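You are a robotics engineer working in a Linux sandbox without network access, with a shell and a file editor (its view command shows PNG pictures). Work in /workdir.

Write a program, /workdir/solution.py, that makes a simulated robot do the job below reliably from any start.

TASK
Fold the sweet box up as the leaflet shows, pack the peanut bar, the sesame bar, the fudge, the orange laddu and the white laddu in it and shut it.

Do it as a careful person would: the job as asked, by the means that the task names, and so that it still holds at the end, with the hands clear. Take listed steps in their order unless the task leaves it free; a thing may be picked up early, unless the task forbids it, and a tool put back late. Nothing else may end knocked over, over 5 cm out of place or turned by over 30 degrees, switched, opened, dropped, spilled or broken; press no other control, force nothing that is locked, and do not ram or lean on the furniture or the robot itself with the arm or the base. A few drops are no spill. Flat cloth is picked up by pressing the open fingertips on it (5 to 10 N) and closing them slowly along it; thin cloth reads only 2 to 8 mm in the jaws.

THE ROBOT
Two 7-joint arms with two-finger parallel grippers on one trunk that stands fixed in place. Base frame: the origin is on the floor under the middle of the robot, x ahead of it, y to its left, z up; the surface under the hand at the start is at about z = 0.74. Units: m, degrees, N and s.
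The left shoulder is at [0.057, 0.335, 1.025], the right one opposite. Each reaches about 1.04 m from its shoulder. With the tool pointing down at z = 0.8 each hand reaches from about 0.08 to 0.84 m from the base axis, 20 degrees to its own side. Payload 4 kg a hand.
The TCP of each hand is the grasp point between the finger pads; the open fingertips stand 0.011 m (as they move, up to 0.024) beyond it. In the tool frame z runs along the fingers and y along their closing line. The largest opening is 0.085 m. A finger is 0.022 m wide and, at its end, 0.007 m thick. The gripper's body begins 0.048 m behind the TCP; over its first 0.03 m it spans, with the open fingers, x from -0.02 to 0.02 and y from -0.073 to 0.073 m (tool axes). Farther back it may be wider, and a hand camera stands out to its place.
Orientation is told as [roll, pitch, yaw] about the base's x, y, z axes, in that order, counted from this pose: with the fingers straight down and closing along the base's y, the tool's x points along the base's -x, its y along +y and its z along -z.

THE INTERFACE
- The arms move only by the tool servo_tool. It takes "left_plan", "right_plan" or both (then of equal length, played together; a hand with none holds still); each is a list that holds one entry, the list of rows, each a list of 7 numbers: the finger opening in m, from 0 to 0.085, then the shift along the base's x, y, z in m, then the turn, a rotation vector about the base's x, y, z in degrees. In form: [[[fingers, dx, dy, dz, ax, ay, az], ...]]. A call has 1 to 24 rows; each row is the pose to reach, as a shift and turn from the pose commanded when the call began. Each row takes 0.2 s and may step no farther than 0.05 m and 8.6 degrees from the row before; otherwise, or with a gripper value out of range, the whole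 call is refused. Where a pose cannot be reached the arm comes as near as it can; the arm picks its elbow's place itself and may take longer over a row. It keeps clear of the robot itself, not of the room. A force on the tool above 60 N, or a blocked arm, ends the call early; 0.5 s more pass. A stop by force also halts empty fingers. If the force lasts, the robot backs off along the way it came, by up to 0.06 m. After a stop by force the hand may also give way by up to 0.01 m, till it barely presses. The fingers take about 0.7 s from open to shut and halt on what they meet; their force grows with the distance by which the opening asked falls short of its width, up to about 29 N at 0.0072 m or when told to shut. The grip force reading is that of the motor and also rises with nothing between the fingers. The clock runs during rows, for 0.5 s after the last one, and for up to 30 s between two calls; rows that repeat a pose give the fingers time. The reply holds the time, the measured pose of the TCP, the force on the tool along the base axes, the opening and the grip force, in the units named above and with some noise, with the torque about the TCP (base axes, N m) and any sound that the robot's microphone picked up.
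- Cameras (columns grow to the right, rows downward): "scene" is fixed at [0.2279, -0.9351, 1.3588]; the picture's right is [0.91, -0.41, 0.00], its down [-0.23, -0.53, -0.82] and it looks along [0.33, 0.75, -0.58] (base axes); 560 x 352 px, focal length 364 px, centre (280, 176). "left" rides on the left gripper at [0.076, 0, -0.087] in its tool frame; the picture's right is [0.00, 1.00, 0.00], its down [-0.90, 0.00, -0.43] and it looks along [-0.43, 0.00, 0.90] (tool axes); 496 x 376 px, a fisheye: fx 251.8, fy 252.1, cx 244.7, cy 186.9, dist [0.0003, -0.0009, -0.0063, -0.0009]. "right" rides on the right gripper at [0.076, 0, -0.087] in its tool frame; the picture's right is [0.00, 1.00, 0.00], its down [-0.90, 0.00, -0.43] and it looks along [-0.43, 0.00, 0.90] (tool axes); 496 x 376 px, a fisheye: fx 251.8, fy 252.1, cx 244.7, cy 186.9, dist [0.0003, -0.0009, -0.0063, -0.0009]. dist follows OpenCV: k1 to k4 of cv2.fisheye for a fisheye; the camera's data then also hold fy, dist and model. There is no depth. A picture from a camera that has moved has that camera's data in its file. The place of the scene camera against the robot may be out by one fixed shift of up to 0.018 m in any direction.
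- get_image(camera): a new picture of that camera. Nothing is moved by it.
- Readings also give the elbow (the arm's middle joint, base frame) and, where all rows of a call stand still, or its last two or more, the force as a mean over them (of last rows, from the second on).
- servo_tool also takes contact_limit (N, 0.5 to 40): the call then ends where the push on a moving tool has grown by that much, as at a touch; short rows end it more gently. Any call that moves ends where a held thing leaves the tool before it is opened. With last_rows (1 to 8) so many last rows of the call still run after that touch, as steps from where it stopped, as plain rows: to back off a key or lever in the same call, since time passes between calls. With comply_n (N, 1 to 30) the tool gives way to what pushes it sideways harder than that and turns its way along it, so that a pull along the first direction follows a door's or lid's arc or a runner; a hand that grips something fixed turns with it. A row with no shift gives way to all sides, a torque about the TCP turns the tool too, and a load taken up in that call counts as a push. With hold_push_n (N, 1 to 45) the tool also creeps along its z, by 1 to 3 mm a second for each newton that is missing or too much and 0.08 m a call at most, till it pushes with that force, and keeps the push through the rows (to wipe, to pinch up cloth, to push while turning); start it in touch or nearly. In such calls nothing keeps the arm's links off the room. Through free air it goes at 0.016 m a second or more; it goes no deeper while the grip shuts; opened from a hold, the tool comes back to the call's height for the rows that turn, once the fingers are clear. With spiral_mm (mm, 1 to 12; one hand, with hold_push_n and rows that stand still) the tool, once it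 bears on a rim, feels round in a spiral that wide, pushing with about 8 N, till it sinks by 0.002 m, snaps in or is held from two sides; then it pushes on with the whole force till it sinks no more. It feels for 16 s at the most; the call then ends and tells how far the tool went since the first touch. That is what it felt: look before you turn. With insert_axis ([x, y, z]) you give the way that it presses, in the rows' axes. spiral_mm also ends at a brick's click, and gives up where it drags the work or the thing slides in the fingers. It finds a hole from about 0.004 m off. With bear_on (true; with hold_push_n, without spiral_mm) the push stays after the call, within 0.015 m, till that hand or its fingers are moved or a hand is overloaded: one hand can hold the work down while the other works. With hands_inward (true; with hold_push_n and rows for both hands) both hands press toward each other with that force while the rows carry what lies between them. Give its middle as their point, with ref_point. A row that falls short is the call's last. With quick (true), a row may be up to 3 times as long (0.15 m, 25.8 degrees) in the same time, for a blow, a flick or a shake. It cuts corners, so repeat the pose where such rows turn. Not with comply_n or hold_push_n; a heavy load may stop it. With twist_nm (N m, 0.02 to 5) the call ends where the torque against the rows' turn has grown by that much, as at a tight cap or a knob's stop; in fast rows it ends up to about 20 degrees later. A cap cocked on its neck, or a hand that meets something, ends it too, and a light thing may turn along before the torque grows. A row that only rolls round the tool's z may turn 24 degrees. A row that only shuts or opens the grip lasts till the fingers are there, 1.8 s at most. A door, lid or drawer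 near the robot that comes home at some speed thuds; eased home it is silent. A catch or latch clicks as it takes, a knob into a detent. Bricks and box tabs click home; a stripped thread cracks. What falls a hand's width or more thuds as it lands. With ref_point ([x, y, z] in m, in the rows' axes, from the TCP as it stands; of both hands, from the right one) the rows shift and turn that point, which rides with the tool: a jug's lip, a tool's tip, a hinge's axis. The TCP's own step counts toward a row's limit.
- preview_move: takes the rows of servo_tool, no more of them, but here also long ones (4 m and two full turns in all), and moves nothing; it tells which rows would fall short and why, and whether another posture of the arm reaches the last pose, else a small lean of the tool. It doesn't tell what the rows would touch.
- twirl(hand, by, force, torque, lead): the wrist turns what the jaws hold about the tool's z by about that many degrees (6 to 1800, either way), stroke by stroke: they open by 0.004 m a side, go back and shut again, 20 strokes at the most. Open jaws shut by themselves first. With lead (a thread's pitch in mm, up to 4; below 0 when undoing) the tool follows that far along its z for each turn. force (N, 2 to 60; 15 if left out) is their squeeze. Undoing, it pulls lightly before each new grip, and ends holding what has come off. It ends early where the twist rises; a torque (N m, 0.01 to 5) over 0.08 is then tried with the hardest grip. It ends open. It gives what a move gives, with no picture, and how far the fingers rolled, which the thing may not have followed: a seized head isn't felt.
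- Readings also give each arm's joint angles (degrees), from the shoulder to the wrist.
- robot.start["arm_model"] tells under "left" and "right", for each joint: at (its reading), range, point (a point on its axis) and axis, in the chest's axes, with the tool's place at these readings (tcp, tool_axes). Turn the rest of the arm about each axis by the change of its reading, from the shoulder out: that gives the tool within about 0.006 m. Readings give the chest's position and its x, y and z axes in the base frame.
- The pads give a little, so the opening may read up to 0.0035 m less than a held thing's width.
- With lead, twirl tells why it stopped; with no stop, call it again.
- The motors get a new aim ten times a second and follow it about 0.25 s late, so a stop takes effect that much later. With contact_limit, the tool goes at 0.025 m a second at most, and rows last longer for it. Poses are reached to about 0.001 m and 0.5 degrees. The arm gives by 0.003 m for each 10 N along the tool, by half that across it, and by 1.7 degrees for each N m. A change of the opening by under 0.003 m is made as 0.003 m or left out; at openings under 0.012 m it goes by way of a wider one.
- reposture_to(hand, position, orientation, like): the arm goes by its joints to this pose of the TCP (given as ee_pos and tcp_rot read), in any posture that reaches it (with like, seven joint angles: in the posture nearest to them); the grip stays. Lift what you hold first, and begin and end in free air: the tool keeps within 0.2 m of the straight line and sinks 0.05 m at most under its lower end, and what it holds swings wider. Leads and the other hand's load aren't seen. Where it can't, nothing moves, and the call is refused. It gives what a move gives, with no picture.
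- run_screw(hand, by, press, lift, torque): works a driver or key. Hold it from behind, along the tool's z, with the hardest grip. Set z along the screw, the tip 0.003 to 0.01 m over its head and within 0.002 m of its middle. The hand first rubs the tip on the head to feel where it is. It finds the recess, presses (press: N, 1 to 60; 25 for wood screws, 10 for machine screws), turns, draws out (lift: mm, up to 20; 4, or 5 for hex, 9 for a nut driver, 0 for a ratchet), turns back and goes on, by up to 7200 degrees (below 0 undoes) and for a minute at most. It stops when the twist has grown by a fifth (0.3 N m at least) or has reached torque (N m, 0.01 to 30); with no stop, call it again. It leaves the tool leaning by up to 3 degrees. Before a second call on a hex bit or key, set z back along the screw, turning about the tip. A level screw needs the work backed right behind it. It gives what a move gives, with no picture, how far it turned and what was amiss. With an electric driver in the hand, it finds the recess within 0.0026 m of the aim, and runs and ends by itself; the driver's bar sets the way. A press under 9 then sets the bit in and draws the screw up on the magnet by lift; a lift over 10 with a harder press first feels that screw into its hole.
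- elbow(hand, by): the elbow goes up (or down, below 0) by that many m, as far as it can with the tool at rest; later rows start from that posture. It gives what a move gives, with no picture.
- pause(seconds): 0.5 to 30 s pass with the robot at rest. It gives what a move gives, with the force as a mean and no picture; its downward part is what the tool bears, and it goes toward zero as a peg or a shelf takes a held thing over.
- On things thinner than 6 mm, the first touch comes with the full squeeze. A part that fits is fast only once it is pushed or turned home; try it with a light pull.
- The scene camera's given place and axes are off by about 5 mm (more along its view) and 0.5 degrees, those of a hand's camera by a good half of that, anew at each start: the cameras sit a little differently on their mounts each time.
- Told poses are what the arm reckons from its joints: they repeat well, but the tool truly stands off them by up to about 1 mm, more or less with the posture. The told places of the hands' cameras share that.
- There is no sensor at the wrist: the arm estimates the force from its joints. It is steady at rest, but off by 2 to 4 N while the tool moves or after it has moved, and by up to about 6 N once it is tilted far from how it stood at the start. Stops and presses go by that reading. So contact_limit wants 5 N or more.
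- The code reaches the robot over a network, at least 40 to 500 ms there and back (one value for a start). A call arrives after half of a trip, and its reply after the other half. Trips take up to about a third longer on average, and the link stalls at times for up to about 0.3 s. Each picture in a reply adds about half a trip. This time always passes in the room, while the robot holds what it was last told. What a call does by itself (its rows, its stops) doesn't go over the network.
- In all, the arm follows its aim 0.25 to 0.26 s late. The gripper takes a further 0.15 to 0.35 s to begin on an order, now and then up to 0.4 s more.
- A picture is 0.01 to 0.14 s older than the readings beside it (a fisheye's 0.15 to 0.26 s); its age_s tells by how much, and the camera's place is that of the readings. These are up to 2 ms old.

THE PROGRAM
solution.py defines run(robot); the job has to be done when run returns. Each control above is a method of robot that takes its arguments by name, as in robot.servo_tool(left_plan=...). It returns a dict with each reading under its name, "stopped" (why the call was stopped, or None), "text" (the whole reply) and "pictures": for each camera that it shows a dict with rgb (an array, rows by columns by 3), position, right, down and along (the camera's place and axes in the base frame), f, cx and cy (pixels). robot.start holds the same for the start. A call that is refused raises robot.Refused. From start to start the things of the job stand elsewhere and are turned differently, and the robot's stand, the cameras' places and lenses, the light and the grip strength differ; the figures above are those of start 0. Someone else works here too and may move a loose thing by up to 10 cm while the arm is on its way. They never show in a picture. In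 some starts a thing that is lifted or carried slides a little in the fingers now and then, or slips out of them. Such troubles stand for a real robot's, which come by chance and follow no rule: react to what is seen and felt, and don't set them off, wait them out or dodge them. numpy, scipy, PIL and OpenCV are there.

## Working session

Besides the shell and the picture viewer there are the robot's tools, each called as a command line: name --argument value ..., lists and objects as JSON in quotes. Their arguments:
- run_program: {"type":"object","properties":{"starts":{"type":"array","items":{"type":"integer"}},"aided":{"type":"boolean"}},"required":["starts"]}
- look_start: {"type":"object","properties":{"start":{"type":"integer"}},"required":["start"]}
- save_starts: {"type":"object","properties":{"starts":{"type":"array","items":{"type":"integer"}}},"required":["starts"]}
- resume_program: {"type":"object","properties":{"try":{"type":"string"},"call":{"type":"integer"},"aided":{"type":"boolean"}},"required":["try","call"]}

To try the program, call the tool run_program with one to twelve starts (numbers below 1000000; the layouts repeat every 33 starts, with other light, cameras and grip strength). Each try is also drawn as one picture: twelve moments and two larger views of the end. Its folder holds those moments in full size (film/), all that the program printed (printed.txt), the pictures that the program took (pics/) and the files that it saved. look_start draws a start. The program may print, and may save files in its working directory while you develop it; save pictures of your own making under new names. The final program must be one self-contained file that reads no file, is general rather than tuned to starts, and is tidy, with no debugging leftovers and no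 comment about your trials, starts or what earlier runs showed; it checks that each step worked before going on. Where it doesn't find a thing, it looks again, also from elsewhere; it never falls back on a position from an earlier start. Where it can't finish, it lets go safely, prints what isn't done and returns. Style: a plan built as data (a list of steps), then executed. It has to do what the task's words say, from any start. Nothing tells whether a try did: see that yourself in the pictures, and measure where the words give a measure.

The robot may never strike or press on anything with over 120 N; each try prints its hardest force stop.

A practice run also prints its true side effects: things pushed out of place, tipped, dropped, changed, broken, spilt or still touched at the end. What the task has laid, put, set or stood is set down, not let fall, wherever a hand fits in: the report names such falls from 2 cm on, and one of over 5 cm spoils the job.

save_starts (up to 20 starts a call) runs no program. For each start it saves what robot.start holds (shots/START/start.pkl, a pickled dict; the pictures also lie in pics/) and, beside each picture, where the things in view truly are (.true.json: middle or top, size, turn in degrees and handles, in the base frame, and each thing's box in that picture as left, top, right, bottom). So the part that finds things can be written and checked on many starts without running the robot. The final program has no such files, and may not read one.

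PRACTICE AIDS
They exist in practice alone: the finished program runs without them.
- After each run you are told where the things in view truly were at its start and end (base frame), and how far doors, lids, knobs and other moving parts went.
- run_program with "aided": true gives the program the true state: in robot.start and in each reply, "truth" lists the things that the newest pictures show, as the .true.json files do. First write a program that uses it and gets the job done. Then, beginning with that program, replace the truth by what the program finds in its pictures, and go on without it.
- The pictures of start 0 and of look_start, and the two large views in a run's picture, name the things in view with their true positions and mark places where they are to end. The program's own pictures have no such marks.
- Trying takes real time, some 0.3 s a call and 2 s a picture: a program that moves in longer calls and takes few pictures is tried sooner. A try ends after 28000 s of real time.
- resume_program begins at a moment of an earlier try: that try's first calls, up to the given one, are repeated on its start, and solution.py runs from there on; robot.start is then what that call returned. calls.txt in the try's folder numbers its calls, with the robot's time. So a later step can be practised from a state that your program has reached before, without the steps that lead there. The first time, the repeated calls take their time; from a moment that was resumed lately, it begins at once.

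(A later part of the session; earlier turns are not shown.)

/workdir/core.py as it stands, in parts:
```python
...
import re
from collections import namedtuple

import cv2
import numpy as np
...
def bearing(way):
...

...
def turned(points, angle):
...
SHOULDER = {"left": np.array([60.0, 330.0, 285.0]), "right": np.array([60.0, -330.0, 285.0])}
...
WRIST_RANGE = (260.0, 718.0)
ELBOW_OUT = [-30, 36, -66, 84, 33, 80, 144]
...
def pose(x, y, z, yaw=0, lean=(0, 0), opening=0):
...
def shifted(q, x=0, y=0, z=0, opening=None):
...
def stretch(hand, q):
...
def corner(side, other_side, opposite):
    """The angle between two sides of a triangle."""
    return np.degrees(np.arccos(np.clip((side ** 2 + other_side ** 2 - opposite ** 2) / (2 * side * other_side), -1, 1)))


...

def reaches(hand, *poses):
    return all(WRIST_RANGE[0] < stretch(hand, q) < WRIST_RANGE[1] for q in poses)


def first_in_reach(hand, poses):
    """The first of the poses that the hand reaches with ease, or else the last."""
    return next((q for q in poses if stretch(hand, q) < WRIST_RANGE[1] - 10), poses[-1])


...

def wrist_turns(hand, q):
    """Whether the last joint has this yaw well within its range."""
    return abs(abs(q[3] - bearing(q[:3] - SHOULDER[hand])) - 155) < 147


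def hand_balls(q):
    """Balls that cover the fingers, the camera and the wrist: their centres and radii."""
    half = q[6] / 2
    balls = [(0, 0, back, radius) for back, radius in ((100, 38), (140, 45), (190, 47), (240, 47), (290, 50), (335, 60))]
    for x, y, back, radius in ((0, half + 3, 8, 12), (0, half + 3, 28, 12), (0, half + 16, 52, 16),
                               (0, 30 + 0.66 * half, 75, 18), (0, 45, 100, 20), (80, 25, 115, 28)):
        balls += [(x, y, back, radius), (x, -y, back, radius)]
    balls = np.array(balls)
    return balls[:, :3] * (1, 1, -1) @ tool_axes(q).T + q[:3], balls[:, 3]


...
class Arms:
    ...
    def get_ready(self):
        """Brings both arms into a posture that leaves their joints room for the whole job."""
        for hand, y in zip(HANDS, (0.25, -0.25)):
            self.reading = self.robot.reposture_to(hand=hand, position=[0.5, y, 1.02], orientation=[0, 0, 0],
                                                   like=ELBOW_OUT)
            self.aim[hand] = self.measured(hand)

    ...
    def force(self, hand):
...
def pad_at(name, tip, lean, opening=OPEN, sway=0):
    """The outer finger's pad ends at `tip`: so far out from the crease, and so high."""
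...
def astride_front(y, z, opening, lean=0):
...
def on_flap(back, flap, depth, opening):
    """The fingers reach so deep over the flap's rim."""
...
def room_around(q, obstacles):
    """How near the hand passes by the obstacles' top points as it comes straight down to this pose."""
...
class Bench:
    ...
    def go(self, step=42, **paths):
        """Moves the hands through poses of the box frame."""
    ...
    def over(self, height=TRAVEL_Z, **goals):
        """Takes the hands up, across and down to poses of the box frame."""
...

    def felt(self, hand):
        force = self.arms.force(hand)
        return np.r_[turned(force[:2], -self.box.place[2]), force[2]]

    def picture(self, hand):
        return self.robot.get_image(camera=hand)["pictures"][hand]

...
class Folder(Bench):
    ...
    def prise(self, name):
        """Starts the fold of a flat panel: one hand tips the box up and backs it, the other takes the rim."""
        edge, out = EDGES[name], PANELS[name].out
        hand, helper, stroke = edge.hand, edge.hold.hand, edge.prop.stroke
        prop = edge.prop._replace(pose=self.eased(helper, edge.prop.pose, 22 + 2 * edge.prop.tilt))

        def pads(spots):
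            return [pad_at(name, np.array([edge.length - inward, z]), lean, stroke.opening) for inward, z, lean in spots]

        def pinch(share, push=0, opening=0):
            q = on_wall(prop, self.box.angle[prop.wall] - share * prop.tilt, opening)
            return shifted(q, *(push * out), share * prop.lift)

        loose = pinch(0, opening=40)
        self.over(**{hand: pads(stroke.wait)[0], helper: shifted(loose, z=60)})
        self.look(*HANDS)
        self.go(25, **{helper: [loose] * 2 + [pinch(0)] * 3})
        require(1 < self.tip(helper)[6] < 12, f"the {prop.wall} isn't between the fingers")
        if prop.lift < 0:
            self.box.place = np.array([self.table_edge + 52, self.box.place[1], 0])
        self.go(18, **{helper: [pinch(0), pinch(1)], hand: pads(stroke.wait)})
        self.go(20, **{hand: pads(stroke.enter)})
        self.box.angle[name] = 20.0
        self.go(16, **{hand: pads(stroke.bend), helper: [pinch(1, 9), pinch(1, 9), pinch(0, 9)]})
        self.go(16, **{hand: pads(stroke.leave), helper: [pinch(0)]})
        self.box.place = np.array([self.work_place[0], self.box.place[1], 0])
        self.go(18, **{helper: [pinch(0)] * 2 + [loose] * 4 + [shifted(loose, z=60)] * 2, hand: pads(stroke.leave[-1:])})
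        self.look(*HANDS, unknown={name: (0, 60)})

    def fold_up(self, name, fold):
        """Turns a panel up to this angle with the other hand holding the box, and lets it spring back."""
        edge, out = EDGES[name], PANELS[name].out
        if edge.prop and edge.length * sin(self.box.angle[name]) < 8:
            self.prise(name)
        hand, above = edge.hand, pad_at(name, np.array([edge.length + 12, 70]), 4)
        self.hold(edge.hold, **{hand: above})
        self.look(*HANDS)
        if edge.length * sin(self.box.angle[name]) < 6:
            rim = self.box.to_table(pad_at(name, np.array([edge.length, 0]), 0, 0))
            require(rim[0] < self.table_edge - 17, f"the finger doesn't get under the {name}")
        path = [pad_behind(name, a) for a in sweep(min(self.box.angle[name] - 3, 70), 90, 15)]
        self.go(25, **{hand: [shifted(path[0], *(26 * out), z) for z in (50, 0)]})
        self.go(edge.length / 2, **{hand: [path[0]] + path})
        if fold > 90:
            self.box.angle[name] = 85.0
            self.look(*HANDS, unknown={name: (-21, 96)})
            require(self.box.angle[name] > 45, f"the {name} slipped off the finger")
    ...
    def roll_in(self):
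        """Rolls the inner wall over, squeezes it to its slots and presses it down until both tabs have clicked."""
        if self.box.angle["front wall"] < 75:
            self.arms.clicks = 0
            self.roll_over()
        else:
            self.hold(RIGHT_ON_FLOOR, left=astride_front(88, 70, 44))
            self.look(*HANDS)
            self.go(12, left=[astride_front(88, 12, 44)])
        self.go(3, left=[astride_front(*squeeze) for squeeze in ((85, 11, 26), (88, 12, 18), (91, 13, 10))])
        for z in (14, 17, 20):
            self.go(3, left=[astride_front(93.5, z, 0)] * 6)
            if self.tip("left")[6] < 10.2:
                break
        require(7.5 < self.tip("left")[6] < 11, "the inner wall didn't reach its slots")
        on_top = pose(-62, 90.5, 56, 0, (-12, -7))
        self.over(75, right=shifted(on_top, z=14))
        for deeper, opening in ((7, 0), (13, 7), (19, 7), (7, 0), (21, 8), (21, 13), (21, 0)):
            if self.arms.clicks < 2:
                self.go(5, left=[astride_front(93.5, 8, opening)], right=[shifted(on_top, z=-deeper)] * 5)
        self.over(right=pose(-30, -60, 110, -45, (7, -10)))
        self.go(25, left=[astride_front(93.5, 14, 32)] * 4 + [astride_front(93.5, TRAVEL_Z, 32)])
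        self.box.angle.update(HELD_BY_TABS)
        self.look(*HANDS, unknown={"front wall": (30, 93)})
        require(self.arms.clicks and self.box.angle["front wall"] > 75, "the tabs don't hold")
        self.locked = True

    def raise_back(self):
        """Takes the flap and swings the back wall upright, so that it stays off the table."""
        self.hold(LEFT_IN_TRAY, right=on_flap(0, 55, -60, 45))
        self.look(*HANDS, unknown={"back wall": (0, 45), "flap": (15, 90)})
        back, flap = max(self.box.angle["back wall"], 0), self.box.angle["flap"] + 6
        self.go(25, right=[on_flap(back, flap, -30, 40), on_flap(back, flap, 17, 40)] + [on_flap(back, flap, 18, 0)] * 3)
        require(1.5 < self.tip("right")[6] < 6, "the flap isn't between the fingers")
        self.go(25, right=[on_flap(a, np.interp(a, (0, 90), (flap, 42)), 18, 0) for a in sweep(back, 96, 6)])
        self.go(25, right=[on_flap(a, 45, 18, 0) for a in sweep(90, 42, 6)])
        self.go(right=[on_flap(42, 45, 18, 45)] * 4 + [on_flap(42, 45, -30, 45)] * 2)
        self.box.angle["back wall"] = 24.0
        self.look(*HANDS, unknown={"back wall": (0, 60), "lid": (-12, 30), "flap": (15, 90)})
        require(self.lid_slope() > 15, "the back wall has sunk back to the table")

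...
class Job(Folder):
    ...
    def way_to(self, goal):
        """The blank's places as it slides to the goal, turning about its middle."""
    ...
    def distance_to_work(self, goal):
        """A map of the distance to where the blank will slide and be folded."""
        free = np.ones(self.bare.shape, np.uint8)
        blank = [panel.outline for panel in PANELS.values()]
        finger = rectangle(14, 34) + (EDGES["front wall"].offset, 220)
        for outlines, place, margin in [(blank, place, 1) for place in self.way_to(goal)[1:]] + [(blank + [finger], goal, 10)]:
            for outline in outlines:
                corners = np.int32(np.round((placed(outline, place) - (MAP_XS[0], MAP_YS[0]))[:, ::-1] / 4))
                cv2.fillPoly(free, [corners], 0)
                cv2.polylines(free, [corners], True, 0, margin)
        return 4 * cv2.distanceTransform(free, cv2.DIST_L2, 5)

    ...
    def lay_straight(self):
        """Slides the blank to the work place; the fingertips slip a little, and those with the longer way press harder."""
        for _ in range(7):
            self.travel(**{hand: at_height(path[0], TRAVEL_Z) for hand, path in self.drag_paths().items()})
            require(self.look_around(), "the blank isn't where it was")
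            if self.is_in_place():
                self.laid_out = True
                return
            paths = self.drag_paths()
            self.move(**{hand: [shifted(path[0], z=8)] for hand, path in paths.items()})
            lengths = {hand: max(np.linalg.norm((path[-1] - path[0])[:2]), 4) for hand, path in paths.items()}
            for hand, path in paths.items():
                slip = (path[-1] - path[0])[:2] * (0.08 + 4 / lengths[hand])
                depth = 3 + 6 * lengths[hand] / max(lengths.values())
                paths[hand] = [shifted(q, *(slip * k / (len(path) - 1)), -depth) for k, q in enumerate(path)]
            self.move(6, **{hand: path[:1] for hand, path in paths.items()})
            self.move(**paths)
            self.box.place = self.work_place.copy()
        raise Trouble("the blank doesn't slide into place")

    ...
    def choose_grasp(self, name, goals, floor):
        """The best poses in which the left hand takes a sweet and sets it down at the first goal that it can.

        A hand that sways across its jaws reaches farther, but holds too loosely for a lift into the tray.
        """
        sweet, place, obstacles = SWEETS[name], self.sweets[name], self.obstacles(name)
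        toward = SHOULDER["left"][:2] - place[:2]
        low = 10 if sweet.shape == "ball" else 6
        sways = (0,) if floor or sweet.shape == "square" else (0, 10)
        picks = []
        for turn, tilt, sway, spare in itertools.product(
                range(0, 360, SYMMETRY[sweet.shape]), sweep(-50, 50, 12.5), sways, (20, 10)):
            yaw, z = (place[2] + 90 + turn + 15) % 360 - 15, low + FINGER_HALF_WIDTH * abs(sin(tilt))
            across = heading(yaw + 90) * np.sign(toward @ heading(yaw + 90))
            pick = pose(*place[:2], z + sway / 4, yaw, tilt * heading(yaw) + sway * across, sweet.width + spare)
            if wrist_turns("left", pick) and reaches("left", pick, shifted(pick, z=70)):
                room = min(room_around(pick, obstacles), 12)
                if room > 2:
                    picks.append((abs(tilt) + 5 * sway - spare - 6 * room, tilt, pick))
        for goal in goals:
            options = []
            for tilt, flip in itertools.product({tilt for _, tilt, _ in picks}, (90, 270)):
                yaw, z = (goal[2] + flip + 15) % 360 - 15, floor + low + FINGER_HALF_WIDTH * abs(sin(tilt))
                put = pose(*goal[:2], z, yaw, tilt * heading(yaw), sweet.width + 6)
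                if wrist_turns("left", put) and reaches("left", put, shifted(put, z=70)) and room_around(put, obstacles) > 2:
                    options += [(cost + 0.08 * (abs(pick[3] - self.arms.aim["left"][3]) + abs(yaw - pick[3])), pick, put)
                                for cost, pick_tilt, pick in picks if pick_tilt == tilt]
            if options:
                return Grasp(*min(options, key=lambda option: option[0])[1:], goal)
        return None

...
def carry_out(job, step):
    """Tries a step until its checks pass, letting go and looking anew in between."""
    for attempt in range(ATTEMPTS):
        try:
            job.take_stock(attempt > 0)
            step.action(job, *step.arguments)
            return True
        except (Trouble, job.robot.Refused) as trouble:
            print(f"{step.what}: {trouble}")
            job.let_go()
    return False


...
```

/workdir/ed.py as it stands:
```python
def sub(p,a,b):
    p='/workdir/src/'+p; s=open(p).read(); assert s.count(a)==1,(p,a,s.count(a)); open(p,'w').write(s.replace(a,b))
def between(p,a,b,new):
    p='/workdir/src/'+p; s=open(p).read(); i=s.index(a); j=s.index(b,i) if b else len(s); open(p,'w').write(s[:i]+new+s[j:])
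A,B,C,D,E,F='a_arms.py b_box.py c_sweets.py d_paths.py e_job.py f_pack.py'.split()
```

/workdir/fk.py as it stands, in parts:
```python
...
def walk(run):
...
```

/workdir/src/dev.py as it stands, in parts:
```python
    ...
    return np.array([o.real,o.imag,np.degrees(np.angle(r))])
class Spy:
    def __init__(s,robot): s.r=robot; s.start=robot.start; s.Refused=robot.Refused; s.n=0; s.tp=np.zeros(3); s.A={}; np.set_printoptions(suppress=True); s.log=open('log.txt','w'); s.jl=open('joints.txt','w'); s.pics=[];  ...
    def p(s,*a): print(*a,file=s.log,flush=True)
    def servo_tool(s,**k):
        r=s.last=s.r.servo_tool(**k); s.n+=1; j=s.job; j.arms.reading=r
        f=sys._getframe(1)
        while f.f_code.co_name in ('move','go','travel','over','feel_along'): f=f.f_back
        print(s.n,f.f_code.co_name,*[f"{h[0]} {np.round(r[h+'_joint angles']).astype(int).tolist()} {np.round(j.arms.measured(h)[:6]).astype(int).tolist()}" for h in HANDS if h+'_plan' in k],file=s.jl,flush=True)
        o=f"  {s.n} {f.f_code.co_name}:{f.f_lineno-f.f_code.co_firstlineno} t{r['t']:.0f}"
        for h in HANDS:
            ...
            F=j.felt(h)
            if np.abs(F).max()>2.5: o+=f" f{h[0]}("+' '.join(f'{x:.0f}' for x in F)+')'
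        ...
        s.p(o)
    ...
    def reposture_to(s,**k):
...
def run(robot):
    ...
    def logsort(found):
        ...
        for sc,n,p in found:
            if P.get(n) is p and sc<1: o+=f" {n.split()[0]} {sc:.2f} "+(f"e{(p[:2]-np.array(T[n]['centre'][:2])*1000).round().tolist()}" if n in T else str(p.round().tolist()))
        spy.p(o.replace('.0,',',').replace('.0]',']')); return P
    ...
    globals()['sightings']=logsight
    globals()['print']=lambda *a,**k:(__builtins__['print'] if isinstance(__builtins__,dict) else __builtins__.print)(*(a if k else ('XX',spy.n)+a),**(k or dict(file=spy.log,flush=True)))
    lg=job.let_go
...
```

```bash
cd /workdir && cat > e.py <<'E'
from ed import *
sub('dev.py','if P.get(n) is p and sc<1:','if P.get(n) is p and sc!=1:')
sub(E,'''        self.over(right=pose(-30, -60, 110, -45, (7, -10)))
''','''        if self.arms.clicks:
            self.go(5, left=[astride_front(93.5, 10, 13)], right=[shifted(on_top, z=-15)] * 5)
        self.over(right=pose(-30, -60, 110, -45, (7, -10)))
''')
E
python3 e.py; ./st 070_start17 9; ./mk.py res=070_start17:9 stop=11
```

```text
== 9 roll the inner wall in (call 126, t 221)
V133 0.83 at [ 482.2 -189.1 0.1] err [ 0.4 0.5 -0.1] ffe=70/78
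134 roll_over:9 L18,130,77 fl(3 -1 0) fr(-2 -1 26) *fw85 *wt5 *nfe88 *ffe89
135 roll_over:11 L18,86,52 w63.3 g2 fl(0 -2 5) fr(-2 -1 26) *fw91 *wt54 *iw19 *ns81 *nfe104 *ffe99
136 roll_over:13 L18,86,20 fl(1 -3 2) fr(-2 -1 26) *fw89 *iw103 *ns87 *nfe90 *fs87 *ffe90
137 roll_in:9 L18,92,14 w10.5 g8 fr(-2 -1 26) *wt57 *iw121
138 roll_in:11 L18,93,15 w9.3 g27 fl(-1 -3 -5) fr(-2 -1 27)
139 roll_in:16 R-62,90,70 *wt60
140 roll_in:19 L19,94,13 w9.3 g27 fl(0 1 3) R-61,91,59 fr(-2 -4 20)
141 roll_in:19 L19,94,11 w9.6 g12 fl(1 3 1) R-61,90,55 fr(-3 -8 28) *wt80 *iw100
!! 141 heard: click, click
142 roll_in:20 R-30,-60,110
143 roll_in:21 L19,94,90
V145 0.82 at [ 482.6 -187.7 0.1] err [-1. 1.1 -0.1] fw=90/90 ns=90/89 nfe=89/90 fs=90/89 ffe=89/90
resume 070_start17 call 126
```

resume_program --try "070_start17" --call 126 --aided true

```text
start 17: the program ran to its end; ended at 293 s after 32 calls; force stops 0; side effects: wj box is still touched; wj box roll is still touched; picture: runs/071_start17/film.png
truly, at the start (base frame, m): sweet box middle [0.568, -0.217, 0.741], turned -159.0 degrees; peanut bar middle [0.634, 0.286, 0.75], turned -169.0 degrees; sweet box inside top [0.568, -0.218, 0.743], turned -159.0 degrees; sesame bar middle [0.444, 0.019, 0.75], turned -172.0 degrees; fudge middle [0.55, 0.127, 0.751], turned 9.0 degrees; orange laddu middle [0.57, 0.056, 0.756], turned 130.0 degrees; white laddu middle [0.436, 0.195, 0.756], turned -82.0 degrees; sweet box right front ear middle [0.414, -0.145, 0.741], turned to -0.0 degrees (shut 90.0, open 0.0); sweet box front wall middle [0.523, -0.103, 0.741], turned to -0.0 degrees (shut 90.0, open 0.0); sweet box right side middle [0.459, -0.26, 0.741], turned to 0.0 degrees (shut 90.0, open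 0.0); sweet box wall top middle [0.512, -0.076, 0.741], turned to -0.0 degrees (shut 90.0, open 0.0); sweet box inner wall middle [0.502, -0.05, 0.741], turned to 0.0 degrees (shut 90.0, open 0.0); sweet box left front ear middle [0.632, -0.06, 0.741], turned to -0.0 degrees (shut 90.0, open 0.0); sweet box right back ear middle [0.503, -0.373, 0.741], turned to 0.0 degrees (shut 90.0, open 0.0); sweet box left side middle [0.677, -0.174, 0.741], turned to 0.0 degrees (shut 90.0, open 0.0); sweet box back wall middle [0.612, -0.331, 0.741], turned to -0.0 degrees (shut 90.0, open 0.0)
truly, at the end (base frame, m): sweet box middle [0.48, -0.189, 0.741], turned 179.0 degrees; sweet box inside top [0.48, -0.19, 0.743], turned 179.0 degrees; sesame bar middle [0.67, 0.047, 0.75], turned -115.0 degrees; fudge middle [0.55, 0.127, 0.751], turned 9.0 degrees; orange laddu middle [0.484, 0.09, 0.756], turned 131.0 degrees; white laddu middle [0.436, 0.195, 0.756], turned -82.0 degrees; sweet box inner wall middle [0.482, -0.099, 0.768], turned to 95.1 degrees (shut 90.0, open 0.0); sweet box front wall middle [0.482, -0.092, 0.767], turned to 89.4 degrees (shut 90.0, open 0.0); sweet box wall top middle [0.482, -0.095, 0.793], turned to 84.0 degrees (shut 90.0, open 0.0); sweet box left front ear middle [0.544, -0.096, 0.768], turned to 89.6 degrees (shut 90.0, open 0.0); sweet box right front ear middle [0.419, -0.094, 0.768], turned to 89.6 degrees (shut 90.0, open 0.0); sweet box right back ear middle [0.415, -0.281, 0.768], turned to 89.8 degrees (shut 90.0, open 0.0); sweet box left side middle [0.572, -0.19, 0.767], turned to 88.9 degrees (shut 90.0, open 0.0); sweet box right side middle [0.388, -0.187, 0.767], turned to 88.9 degrees (shut 90.0, open 0.0); sweet box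 back wall middle [0.478, -0.311, 0.741], turned to 0.0 degrees (shut 90.0, open 0.0); sweet box lid middle [0.477, -0.428, 0.741], turned to -0.0 degrees (shut 90.0, open 0.0)
truly, parts that move: sweet box right front ear turns from 90 (shut) to 0 (open) degrees: -0 at the start, -78.9 to 132.8 on the way, 89.6 at the end; sweet box front wall turns from 90 (shut) to 0 (open) degrees: -0 at the start, -0 to 91.5 on the way, 89.4 at the end; sweet box right side turns from 90 (shut) to 0 (open) degrees: 0 at the start, 0 to 161.6 on the way, 88.9 at the end; sweet box wall top turns from 90 (shut) to 0 (open) degrees: -0 at the start, -0 to 84.1 on the way, 84 at the end; sweet box inner wall turns from 90 (shut) to 0 (open) degrees: 0 at the start, 0 to 121.4 on the way, 95.1 at the end; sweet box left front ear turns from 90 (shut) to 0 (open) degrees: -0 at the start, -78.4 to 133.9 on the way, 89.6 at the end; sweet box right back ear turns from 90 (shut) to 0 (open) degrees: 0 at the start, -78.9 to 172 on the way, 89.8 at the end; sweet box left side turns from 90 (shut) to 0 (open) degrees: 0 at the start, 0 to 161.2 on the way, 88.9 at the end
```

```bash
cd /workdir && ./st 071_start17 9 | tail -8
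```

```text
141 roll_in:19 L18,93,12 w9.3 g17 fl(-1 2 7) R-61,91,58 fr(-1 -3 23) *iw119
142 roll_in:19 L19,93,10 w9.6 g11 R-61,91,56 fr(-3 -5 34) *wt79 *iw102
143 roll_in:19 L19,93,10 w9.6 g11 R-60,92,56 fr(-5 -8 48) *wt82 *iw98
!! 143 heard: click, click
144 roll_in:21 L18,92,10 R-60,92,56 fr(-2 -4 36) *iw95
145 roll_in:22 R-29,-60,109
146 roll_in:23 L18,93,90
V148 0.83 at [ 480.3 -188.2 0. ] err [-1.3 1. 0.2] fw=91/90 ns=91/89 nfe=89/90 fs=89/89 ffe=89/90
```

```bash
cd /workdir; grep -H "hasn't arrived\|has been moved\|came down on\|nothing is between" runs/06[2-9]*/log.txt runs/07*/log.txt | cut -c6-; echo; grep -H -B1 "left the tool" runs/06[89]*/log.txt runs/070*/log.txt | grep "carry\|close_on" | cut -c6-150; awk 'length>120{print FILENAME":"FNR": "length}' src/?_*.py; python3 -m pyflakes core.py 2>&1 | head
```

```text
062_start0/log.txt:XX 269 pack the sesame bar: the sesame bar hasn't arrived
062_start0/log.txt:XX 297 pack the sesame bar: the sesame bar hasn't arrived
064_start11/log.txt:XX 266 pack the fudge: the fudge has been moved
064_start25/log.txt:XX 331 pack the fudge: the fudge has been moved
064_start28/log.txt:XX 280 pack the sesame bar: the sesame bar hasn't arrived
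064_start8/log.txt:XX 253 pack the peanut bar: the peanut bar hasn't arrived
068_start3/log.txt:XX 256 pack the peanut bar: the peanut bar has been moved
069_start12/log.txt:XX 306 pack the white laddu: the white laddu has been moved
069_start6/log.txt:XX 281 pack the peanut bar: the peanut bar hasn't arrived

068_start16/log.txt-  257 carry:14 t382 L28,-36,10
068_start20/log.txt-  292 carry:14 t440 L-32,-37,10
068_start8/log.txt-  24 close_on:3 t38 L5,316,6 w43.7 g0
069_start12/log.txt-  256 carry:14 t399 L31,-35,12 fr(3 1 1)
069_start6/log.txt-  277 carry:11 t493 L31,-36,75
069_start8/log.txt-  24 close_on:3 t38 L4,316,7 w47.3 g0
070_start14/log.txt-  257 carry:14 t383 L191,419,7
070_start27/log.txt-  280 carry:14 t421 L197,293,7
070_start28/log.txt-  288 carry:14 t479 L153,395,7 fl(-3 0 1)
070_start6/log.txt-  279 carry:14 t495 L206,356,7
src/a_arms.py:121: 121
src/a_arms.py:158: 121
src/e_job.py:152: 121
src/e_job.py:171: 121
src/e_job.py:282: 121
src/f_pack.py:81: 127
src/f_pack.py:144: 123
src/f_pack.py:269: 125
src/f_pack.py:270: 121
python3.13: No module named pyflakes
```

```bash
cd /workdir && for p in "062_start0 269" "064_start28 280" "064_start8 253" "069_start6 281"; do set -- $p; echo "# $1"; grep -B11 "^XX $2" runs/$1/log.txt | cut -c1-130; done
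```

```text
# 062_start0
  260 close_on:3 t394 L75,479,6 w38.3 g0
!! 260 stopped in row 6 (left hand): the held thing left the tool; the commanded pose is now the measured one
  261 close_on:3 t395 L76,478,6 w38.3 g0 R-1,-277,230 w44.8 g0
  262 close_on:3 t397 L77,478,6 w38.9 g0
  263 close_on:3 t399 L76,479,6 w38.9 g0
  264 close_on:3 t400 L76,479,5 w38.3 g0
  265 close_on:3 t402 L76,479,5 w38.0 g0
  266 carry:11 t408 L-29,-36,41
  267 carry:14 t409 L-30,-35,9
  268 carry:17 t412 L-31,-36,90
 A269
XX 269 pack the sesame bar: the sesame bar hasn't arrived
# 064_start28
 S271 sesame 0.91 e[0, 0]
  272 carry:4 t446 L270,299,45
 A273 0.93 [-1.  1.]
  274 carry:6 t448 L270,299,9 fl(-3 -0 3)
  275 close_on:3 t450 L270,300,10 w40.0 g6 fl(-1 -2 4)
  276 carry:11 t452 L265,305,51
!! 276 stopped in row 4 (left hand): the held thing left the tool; the commanded pose is now the measured one
  277 carry:11 t455 L166,386,36 fl(-1 0 3) R0,-278,230
  278 carry:14 t457 L167,386,6
  279 carry:17 t460 L167,386,90
 A280
XX 280 pack the sesame bar: the sesame bar hasn't arrived
# 064_start8
 V243 0.81 at [ 551.8 -129.6 -0.8] err [ 2.1 0.3 -0.1]
  244 find_again:7 t365 L-31,340,90
 S245 peanut 0.89 e[0, 0]
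  246 carry:4 t371 L0,331,44
 A247 0.90 [1. 1.]
  248 carry:6 t374 L-0,332,8
  249 close_on:3 t375 L-0,331,8 w39.9 g1
  250 carry:11 t380 L30,-36,42 *bw26
  251 carry:14 t382 L30,-36,11
  252 carry:17 t384 L30,-36,90
 A253
XX 253 pack the peanut bar: the peanut bar hasn't arrived
# 069_start6
  273 carry:4 t484 L256,279,47
 A274 0.94 [ 0. -1.]
  275 carry:6 t487 L256,279,10
  276 close_on:3 t489 L256,279,11 w40.8 g2
  277 carry:11 t493 L31,-36,75
!! 277 stopped in row 18 (left hand): the held thing left the tool; the commanded pose is now the measured one
  278 carry:11 t494 L30,-35,41 R1,-279,230
  279 carry:14 t496 L31,-36,24
!! 279 stopped in row 3 (left hand): the force on the tool changed by as much as was asked; the commanded pose now lies on the row
  280 carry:17 t499 L30,-36,89
 A281
XX 281 pack the peanut bar: the peanut bar hasn't arrived
```

```bash
cd /workdir && python3 - <<'E'
import re,glob,collections
R=collections.defaultdict(list)
for f in sorted(glob.glob('runs/06[89]*/log.txt')+glob.glob('runs/070*/log.txt')):
    L=open(f).read().split('\n'); name=None; seq=[]
    for l in L:
        m=re.match(r' S\d+ (\w+)',l)
        if m: name=m[1]
        m=re.search(r'close_on.* w([\d.]+) g(\d+)',l.split(' R')[0])
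        if m: seq.append(m[2]); w=m[1]
        if 'carry:11' in l and seq: R[name].append('.'.join(seq)); seq=[]
for n,v in R.items(): print(n,' '.join(v))
E
```

```text
orange 2 2 1 1 2 2 1 0.0.2 2 1 1 1 1.1 1 2 1.0.1 2 2 2 2 1.1 3 2 2 0.1.2 2 1.1.1
peanut 1 4 1 1.2 2 2 0.1 1.1 2 3 1.2 2 2 1.1 1.2 1 2 4 1 2 5 1 1 1.2 1 3 1
sesame 1.1.2 2 1 5 1.1 2 1 1 2 2 1.1 1 2 2 1.1 3 2 1.2 1 6 1 5 1 2 1
fudge 1 1.1 1 2 0.0.0.0.0.0.0.0.0.1 1.1.1 1 1.1 1 1.1.1.2 1 1.1 0.1 1 1 19.2 1 5 1 1 0.1 0.1.1.1 1 1.1.1 1.2 1 0.1
white 2 1.2 1.2 3 1 3 3 2 0.0.0.1 2 2 3 2 2 1 0.1 3 0.2 1 2 2 0.1 3 3 2 1.2 3 1
```

```bash
cd /workdir && cat > e.py <<'E'
from ed import *
sub(A,'''    return np.degrees(np.arccos(np.clip((side ** 2 + other_side ** 2 - opposite ** 2) / (2 * side * other_side), -1, 1)))
''','''    cosine = (side ** 2 + other_side ** 2 - opposite ** 2) / (2 * side * other_side)
    return np.degrees(np.arccos(np.clip(cosine, -1, 1)))
''')
sub(A,'''    balls = [(0, 0, back, radius) for back, radius in ((100, 38), (140, 45), (190, 47), (240, 47), (290, 50), (335, 60))]
''','''    balls = [(0, 0, *ball) for ball in ((100, 38), (140, 45), (190, 47), (240, 47), (290, 50), (335, 60))]
''')
sub(A,'''            self.reading = self.robot.reposture_to(hand=hand, position=[0.5, y, 1.02], orientation=[0, 0, 0],
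                                                   like=ELBOW_OUT)
''','''            for position in ([0.5, y, 1.02], [0.58, y, 1.08], [0.48, 1.4 * y, 1.1]):
                with suppress(self.robot.Refused):
                    self.reading = self.robot.reposture_to(hand=hand, position=position, orientation=[0, 0, 0],
                                                           like=ELBOW_OUT)
                    break
''')
sub(A,'from collections import namedtuple\n','from collections import namedtuple\nfrom contextlib import suppress\n')
sub(E,'''            return [pad_at(name, np.array([edge.length - inward, z]), lean, stroke.opening) for inward, z, lean in spots]
''','''            return [pad_at(name, (edge.length - inward, z), lean, stroke.opening) for inward, z, lean in spots]
''')
sub(E,'pad_at(name, np.array([edge.length + 12, 70]), 4)','pad_at(name, (edge.length + 12, 70), 4)')
sub(E,'pad_at(name, np.array([edge.length, 0]), 0, 0)','pad_at(name, (edge.length, 0), 0, 0)')
sub(E,'''        self.go(18, **{helper: [pinch(0)] * 2 + [loose] * 4 + [shifted(loose, z=60)] * 2, hand: pads(stroke.leave[-1:])})
''','''        release = [pinch(0)] * 2 + [loose] * 4 + [shifted(loose, z=60)] * 2
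        self.go(18, **{hand: pads(stroke.leave[-1:]), helper: release})
''')
sub(E,'''        self.go(25, right=[on_flap(back, flap, -30, 40), on_flap(back, flap, 17, 40)] + [on_flap(back, flap, 18, 0)] * 3)
''','''        self.go(25, right=[on_flap(back, flap, depth, 40) for depth in (-30, 17)] + [on_flap(back, flap, 18, 0)] * 3)
''')
sub(F,'''        for outlines, place, margin in [(blank, place, 1) for place in self.way_to(goal)[1:]] + [(blank + [finger], goal, 10)]:
''','''        on_the_way = [(blank, place, 1) for place in self.way_to(goal)[1:]]
        for outlines, place, margin in on_the_way + [(blank + [finger], goal, 10)]:
''')
sub(F,'"""Slides the blank to the work place; the fingertips slip a little, and those with the longer way press harder."""','"""Slides the blank to the work place. The fingertips slip a little; those that go farther press harder."""')
sub(F,'''                if wrist_turns("left", put) and reaches("left", put, shifted(put, z=70)) and room_around(put, obstacles) > 2:
                    options += [(cost + 0.08 * (abs(pick[3] - self.arms.aim["left"][3]) + abs(yaw - pick[3])), pick, put)
''','''                if can_lift("left", put) and room_around(put, obstacles) > 2:
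                    options += [(cost + 0.08 * (abs(pick[3] - present_yaw) + abs(yaw - pick[3])), pick, put)
''')
sub(F,'''            if wrist_turns("left", pick) and reaches("left", pick, shifted(pick, z=70)):
''','''            if can_lift("left", pick):
''')
sub(F,'''        toward = SHOULDER["left"][:2] - place[:2]
''','''        toward, present_yaw = SHOULDER["left"][:2] - place[:2], self.arms.aim["left"][3]
''')
between(A,'def reaches(hand, *poses):','def first_in_reach','')
between(A,'def wrist_turns(hand, q):','def hand_balls','''def can_lift(hand, q):
    """Whether the hand reaches a pose and above it, with the last joint well within its range."""
    return (all(WRIST_RANGE[0] < stretch(hand, shifted(q, z=z)) < WRIST_RANGE[1] for z in (0, 70))
            and abs(abs(q[3] - bearing(q[:3] - SHOULDER[hand])) - 155) < 147)


''')
sub(F,'except (Trouble, job.robot.Refused) as trouble:','except (Trouble, job.robot.Refused, ValueError, IndexError, cv2.error) as trouble:')
sub('dev.py',"(*(a if k else ('XX',spy.n)+a),","(*(a if k else ('XX',spy.n)+a+(() if sys.exc_info()[0] in (Trouble,None) else (traceback.format_exc()[-600:],))),")
E
python3 e.py; grep -n "reaches(\|wrist_turns" src/*.py; awk 'length>120{print FILENAME":"FNR": "length}' src/?_*.py; ./mk.py; python3 - <<'E'
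import ast,re,collections
s=open('core.py').read(); t=ast.parse(s)
names=collections.Counter(re.findall(r'[A-Za-z_]\w*',s))
for n in ast.walk(t):
    if isinstance(n,(ast.FunctionDef,ast.ClassDef)) and names[n.name]<2: print('unused',n.name)
    if isinstance(n,ast.Name) and isinstance(n.ctx,ast.Store) and names[n.id]<2: print('unused var',n.id)
for f in ast.walk(t):
    if isinstance(f,ast.FunctionDef):
        st={n.id for n in ast.walk(f) if isinstance(n,ast.Name) and isinstance(n.ctx,ast.Store)}|{a.arg for a in f.args.args}; ld={n.id for n in ast.walk(f) if isinstance(n,ast.Name) and isinstance(n.ctx,ast.Load)}
        if st-ld-{'_','self'}: print(f.name,st-ld-{'_'})
E
timeout 500 python3 dry.py | tail -5
```

```text
unused run
unused feltTraceback (most recent call last):
  File "/workdir/dry.py", line 30, in <module>
    if 'pack' not in s.what and 'check' not in s.what: s.action(j,*s.arguments)
                                                       ~~~~~~~~^^^^^^^^^^^^^^^^
  File "/workdir/core.py", line 1150, in raise_panel
    self.fold_up(name, fold + extra)
    ~~~~~~~~~~~~^^^^^^^^^^^^^^^^^^^^
  File "/workdir/core.py", line 1122, in fold_up
    self.hold(edge.hold, **{hand: above})
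    ~~~~~~~~~^^^^^^^^^^^^^^^^^^^^^^^^^^^^
  File "/workdir/core.py", line 1058, in hold
    self.over(**{hand: shifted(touch, z=9)}, **others)
    ~~~~~~~~~^^^^^^^^^^^^^^^^^^^^^^^^^^^^^^^^^^^^^^^^^
  File "/workdir/core.py", line 998, in over
    self.travel(height, **{hand: self.box.to_table(q) for hand, q in goals.items()})
    ~~~~~~~~~~~^^^^^^^^^^^^^^^^^^^^^^^^^^^^^^^^^^^^^^^^^^^^^^^^^^^^^^^^^^^^^^^^^^^^^
  File "/workdir/core.py", line 992, in travel
    self.move(**max(routes, key=lambda route: route[0])[1])
    ~~~~~~~~~^^^^^^^^^^^^^^^^^^^^^^^^^^^^^^^^^^^^^^^^^^^^^^
  File "/workdir/core.py", line 965, in move
    stopped = self.arms.move(paths, step)
  File "/workdir/dry.py", line 17, in move
    H=h[0].upper(); s=stretch(h,q); w[H+'min']=min(w[H+'min'],s); w[H+'max']=max(w[H+'max'],s); w[H+'cone']=min(w[H+'cone'],cone(h,q)); w[H+'sh']=min(w[H+'sh'],shoulder_bend(h,q)); w[H+'turn']|=not wrist_turns(h,q)
                                                                                                                                                                                                      ^^^^^^^^^^^
NameError: name 'wrist_turns' is not defined. Did you mean: 'wrist_bend'?
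```

```bash
cd /workdir && cat > e.py <<'E'
from ed import *
between(E,'    def felt(self, hand):','    def picture(self','')
sub('dev.py','class Spy:','Bench.felt=lambda j,h:np.r_[turned(j.arms.force(h)[:2],-j.box.place[2]),j.arms.force(h)[2]]\nclass Spy:')
s=open('dry.py').read().split('\n'); i=max(k for k,l in enumerate(s) if 'import' in l and not l.startswith(' ')); s.insert(i+1,'wrist_turns=lambda hand,q:abs(abs(q[3] - bearing(q[:3] - SHOULDER[hand])) - 155) < 147'); open('dry.py','w').write('\n'.join(s))
E
python3 e.py; ./mk.py; timeout 500 python3 dry.py | tail -22 | cut -c1-170
```

```text
time [352.50000000000006]
4  hold:7 Lcone=11
4  fold_up:12 Rcone=1
4  fold_up:13 Rcone=2
5  prise:20 Lcone=11
5  prise:23 Lcone=11
9  roll_over:13 Lmax=721
9  roll_in:9 Lmax=722
9  roll_in:19 Rcone=8
9  roll_in:23 Lmax=727
10  hold:7 Lmax=727
12  draw_near:2 Lmax=727
12  draw_near:7 Lmax=721
13  fold_up:12 Rcone=7
13  fold_up:13 Rcone=8
23  feel_along:2 gap=9
```

run_program --starts '[54,55,56,57,59,62,64,65,46,58,35,52]' --aided true

```text
start 54: the program ran to its end; ended at 674 s after 373 calls; force stops 1, the hardest at 60 N; side effects: none; picture: runs/072_start54/film.png
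truly, at the start (base frame, m): sweet box middle [0.594, -0.14, 0.741], turned 131.0 degrees; peanut bar middle [0.78, 0.169, 0.75], turned 46.0 degrees; sweet box inside top [0.593, -0.141, 0.743], turned 131.0 degrees; sesame bar middle [0.502, 0.25, 0.75], turned 156.0 degrees; fudge middle [0.434, 0.093, 0.751], turned 69.0 degrees; orange laddu middle [0.594, 0.306, 0.756], turned 30.0 degrees; white laddu middle [0.585, 0.12, 0.756], turned 88.0 degrees; sweet box right side middle [0.517, -0.052, 0.741], turned to 0.0 degrees (shut 90.0, open 0.0); sweet box back wall middle [0.503, -0.221, 0.741], turned to -0.0 degrees (shut 90.0, open 0.0); sweet box right back ear middle [0.426, -0.133, 0.741], turned to 0.0 degrees (shut 90.0, open 0.0); sweet box front wall middle [0.686, -0.059, 0.741], turned to -0.0 degrees (shut 90.0, open 0.0); sweet box right front ear middle [0.609, 0.029, 0.741], turned to -0.0 degrees (shut 90.0, open 0.0); sweet box left side middle [0.672, -0.228, 0.741], turned to -0.0 degrees (shut 90.0, open 0.0); sweet box left back ear middle [0.58, -0.308, 0.741], turned to 0.0 degrees (shut 90.0, open 0.0); sweet box wall top middle [0.708, -0.04, 0.741], turned to -0.0 degrees (shut 90.0, open 0.0); sweet box lid middle [0.415, -0.298, 0.741], turned to -0.0 degrees (shut 90.0, open 0.0)
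truly, at the end (base frame, m): sweet box inside top [0.469, -0.199, 0.743], turned 180.0 degrees; sweet box wall top middle [0.469, -0.104, 0.793], turned to 90.1 degrees (shut 90.0, open 0.0); sweet box front wall middle [0.469, -0.101, 0.767], turned to 89.4 degrees (shut 90.0, open 0.0); sweet box inner wall middle [0.469, -0.108, 0.767], turned to 89.1 degrees (shut 90.0, open 0.0); sweet box lid flap middle [0.469, -0.112, 0.769], turned to 87.3 degrees (shut 90.0, open 0.0); sweet box back wall middle [0.469, -0.295, 0.767], turned to 88.3 degrees (shut 90.0, open 0.0); sweet box lid middle [0.469, -0.204, 0.791], turned to 92.5 degrees (shut 90.0, open 0.0); sweet box right side middle [0.377, -0.198, 0.767], turned to 89.4 degrees (shut 90.0, open 0.0); sweet box left lid wing middle [0.556, -0.201, 0.771], turned to 89.9 degrees (shut 90.0, open 0.0); sweet box left side middle [0.561, -0.198, 0.767], turned to 89.4 degrees (shut 90.0, open 0.0)
truly, parts that move: sweet box right side turns from 90 (shut) to 0 (open) degrees: 0 at the start, 0 to 161.5 on the way, 89.4 at the end; sweet box back wall turns from 90 (shut) to 0 (open) degrees: -0 at the start, -2.5 to 90.5 on the way, 88.3 at the end; sweet box right back ear turns from 90 (shut) to 0 (open) degrees: 0 at the start, -78.9 to 172 on the way, 89.7 at the end; sweet box front wall turns from 90 (shut) to 0 (open) degrees: -0 at the start, -0 to 91.5 on the way, 89.4 at the end; sweet box right front ear turns from 90 (shut) to 0 (open) degrees: -0 at the start, -78.9 to 133.8 on the way, 89.6 at the end; sweet box left side turns from 90 (shut) to 0 (open) degrees: -0 at the start, -0 to 161.1 on the way, 89.4 at the end; sweet box left back ear turns from 90 (shut) to 0 (open) degrees: 0 at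 the start, -78.1 to 172 on the way, 89.5 at the end; sweet box wall top turns from 90 (shut) to 0 (open) degrees: -0 at the start, -0 to 93.2 on the way, 90.1 at the end

start 55: the program ran to its end; ended at 563 s after 358 calls; force stops 0; side effects: none; picture: runs/072_start55/film.png
truly, at the start (base frame, m): sweet box middle [0.602, -0.109, 0.741], turned -165.0 degrees; peanut bar middle [0.631, 0.142, 0.75], turned 43.0 degrees; sweet box inside top [0.603, -0.111, 0.743], turned -165.0 degrees; sesame bar middle [0.72, 0.31, 0.75], turned 173.0 degrees; fudge middle [0.504, 0.187, 0.751], turned 77.0 degrees; orange laddu middle [0.538, 0.31, 0.756], turned 45.0 degrees; white laddu middle [0.434, 0.142, 0.756], turned -86.0 degrees; sweet box right side middle [0.489, -0.14, 0.741], turned to 0.0 degrees (shut 90.0, open 0.0); sweet box right front ear middle [0.457, -0.022, 0.741], turned to -0.0 degrees (shut 90.0, open 0.0); sweet box right back ear middle [0.522, -0.258, 0.741], turned to 0.0 degrees (shut 90.0, open 0.0); sweet box front wall middle [0.57, 0.009, 0.741], turned to -0.0 degrees (shut 90.0, open 0.0); sweet box wall top middle [0.563, 0.036, 0.741], turned to -0.0 degrees (shut 90.0, open 0.0); sweet box back wall middle [0.635, -0.227, 0.741], turned to -0.0 degrees (shut 90.0, open 0.0); sweet box inner wall middle [0.555, 0.064, 0.741], turned to 0.0 degrees (shut 90.0, open 0.0); sweet box right lid wing middle [0.563, -0.372, 0.741], turned to 0.0 degrees (shut 90.0, open 0.0); sweet box left side middle [0.716, -0.079, 0.741], turned to 0.0 degrees (shut 90.0, open 0.0)
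truly, at the end (base frame, m): sweet box inside top [0.467, -0.201, 0.743], turned -180.0 degrees; sweet box wall top middle [0.467, -0.106, 0.793], turned to 88.7 degrees (shut 90.0, open 0.0); sweet box front wall middle [0.467, -0.102, 0.767], turned to 89.4 degrees (shut 90.0, open 0.0); sweet box inner wall middle [0.467, -0.11, 0.768], turned to 90.5 degrees (shut 90.0, open 0.0); sweet box lid flap middle [0.467, -0.114, 0.768], turned to 86.2 degrees (shut 90.0, open 0.0); sweet box back wall middle [0.467, -0.297, 0.767], turned to 87.6 degrees (shut 90.0, open 0.0); sweet box lid middle [0.467, -0.206, 0.791], turned to 93.6 degrees (shut 90.0, open 0.0); sweet box right lid wing middle [0.381, -0.203, 0.77], turned to 90.3 degrees (shut 90.0, open 0.0); sweet box right side middle [0.376, -0.199, 0.767], turned to 89.4 degrees (shut 90.0, open 0.0); sweet box left lid wing middle [0.555, -0.203, 0.77], turned to 88.9 degrees (shut 90.0, open 0.0); sweet box left side middle [0.559, -0.199, 0.767], turned to 89.4 degrees (shut 90.0, open 0.0)
truly, parts that move: sweet box right side turns from 90 (shut) to 0 (open) degrees: 0 at the start, 0 to 161.6 on the way, 89.4 at the end; sweet box right front ear turns from 90 (shut) to 0 (open) degrees: -0 at the start, -78.9 to 133.4 on the way, 89.6 at the end; sweet box right back ear turns from 90 (shut) to 0 (open) degrees: 0 at the start, -78.9 to 172 on the way, 89.5 at the end; sweet box front wall turns from 90 (shut) to 0 (open) degrees: -0 at the start, -0 to 91.8 on the way, 89.4 at the end; sweet box wall top turns from 90 (shut) to 0 (open) degrees: -0 at the start, -0 to 91.1 on the way, 88.7 at the end; sweet box back wall turns from 90 (shut) to 0 (open) degrees: -0 at the start, -1.1 to 90.5 on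 the way, 87.6 at the end; sweet box inner wall turns from 90 (shut) to 0 (open) degrees: 0 at the start, 0 to 120.8 on the way, 90.5 at the end; sweet box right lid wing turns from 90 (shut) to 0 (open) degrees: 0 at the start, 0 to 168.2 on the way, 90.3 at the end

start 56: the program ran to its end; ended at 146 s after 72 calls; force stops 0; side effects: none; picture: runs/072_start56/film.png
truly, at the start (base frame, m): sweet box middle [0.66, -0.255, 0.741], turned 152.0 degrees; peanut bar middle [0.747, 0.037, 0.75], turned -31.0 degrees; sweet box inside top [0.659, -0.257, 0.743], turned 152.0 degrees; sesame bar middle [0.76, 0.195, 0.75], turned -120.0 degrees; fudge middle [0.532, -0.028, 0.751], turned -119.0 degrees; orange laddu middle [0.657, 0.158, 0.756], turned -72.0 degrees; white laddu middle [0.66, 0.021, 0.756], turned -109.0 degrees; sweet box back wall middle [0.603, -0.364, 0.741], turned to -0.0 degrees (shut 90.0, open 0.0); sweet box right back ear middle [0.5, -0.309, 0.741], turned to 0.0 degrees (shut 90.0, open 0.0); sweet box lid middle [0.549, -0.467, 0.741], turned to 0.0 degrees (shut 90.0, open 0.0); sweet box right lid wing middle [0.452, -0.42, 0.741], turned to 0.0 degrees (shut 90.0, open 0.0); sweet box left back ear middle [0.707, -0.418, 0.741], turned to 0.0 degrees (shut 90.0, open 0.0); sweet box right side middle [0.556, -0.201, 0.741], turned to 0.0 degrees (shut 90.0, open 0.0); sweet box left lid wing middle [0.642, -0.52, 0.741], turned to 0.0 degrees (shut 90.0, open 0.0); sweet box left side middle [0.764, -0.31, 0.741], turned to 0.0 degrees (shut 90.0, open 0.0); sweet box lid flap middle [0.496, -0.567, 0.741], turned to 0.0 degrees (shut 90.0, open 0.0)
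truly, at the end (base frame, m): sweet box middle [0.66, -0.255, 0.741], turned 152.0 degrees; peanut bar middle [0.747, 0.037, 0.75], turned -31.0 degrees; sweet box inside top [0.659, -0.257, 0.743], turned 152.0 degrees; sesame bar middle [0.76, 0.195, 0.75], turned -120.0 degrees; fudge middle [0.555, 0.101, 0.751], turned -114.0 degrees; orange laddu middle [0.657, 0.158, 0.756], turned -72.0 degrees; white laddu middle [0.583, 0.168, 0.756], turned -80.0 degrees; sweet box front wall middle [0.717, -0.147, 0.741], turned to -0.0 degrees (shut 90.0, open 0.0); sweet box wall top middle [0.73, -0.122, 0.741], turned to -0.0 degrees (shut 90.0, open 0.0); sweet box lid middle [0.549, -0.467, 0.741], turned to 0.0 degrees (shut 90.0, open 0.0); sweet box inner wall middle [0.744, -0.097, 0.741], turned to 0.0 degrees (shut 90.0, open 0.0); sweet box right front ear middle [0.613, -0.093, 0.741], turned to -0.0 degrees (shut 90.0, open 0.0); sweet box back wall middle [0.603, -0.364, 0.741], turned to -0.0 degrees (shut 90.0, open 0.0); sweet box right lid wing middle [0.452, -0.42, 0.741], turned to 0.0 degrees (shut 90.0, open 0.0); sweet box left lid wing middle [0.642, -0.52, 0.741], turned to 0.0 degrees (shut 90.0, open 0.0); sweet box lid flap middle [0.496, -0.567, 0.741], turned to 0.0 degrees (shut 90.0, open 0.0)
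truly, parts that move: sweet box back wall turns from 90 (shut) to 0 (open) degrees: -0 at the start, -0 to -0 on the way, -0 at the end; sweet box right back ear turns from 90 (shut) to 0 (open) degrees: 0 at the start, 0 to 0 on the way, 0 at the end; sweet box lid turns from 90 (shut) to 0 (open) degrees: 0 at the start, 0 to 0 on the way, 0 at the end; sweet box right lid wing turns from 90 (shut) to 0 (open) degrees: 0 at the start, 0 to 0 on the way, 0 at the end; sweet box left back ear turns from 90 (shut) to 0 (open) degrees: 0 at the start, 0 to 0 on the way, 0 at the end; sweet box right side turns from 90 (shut) to 0 (open) degrees: 0 at the start, 0 to 0 on the way, 0 at the end; sweet box left lid wing turns from 90 (shut) to 0 (open) degrees: 0 at the start, 0 to 0 on the way, 0 at the end; sweet box left side turns from 90 (shut) to 0 (open) degrees: 0 at the start, 0 to 0 on the way, 0 at the end

start 57: the program ran to its end; ended at 122 s after 69 calls; force stops 0; side effects: none; picture: runs/072_start57/film.png
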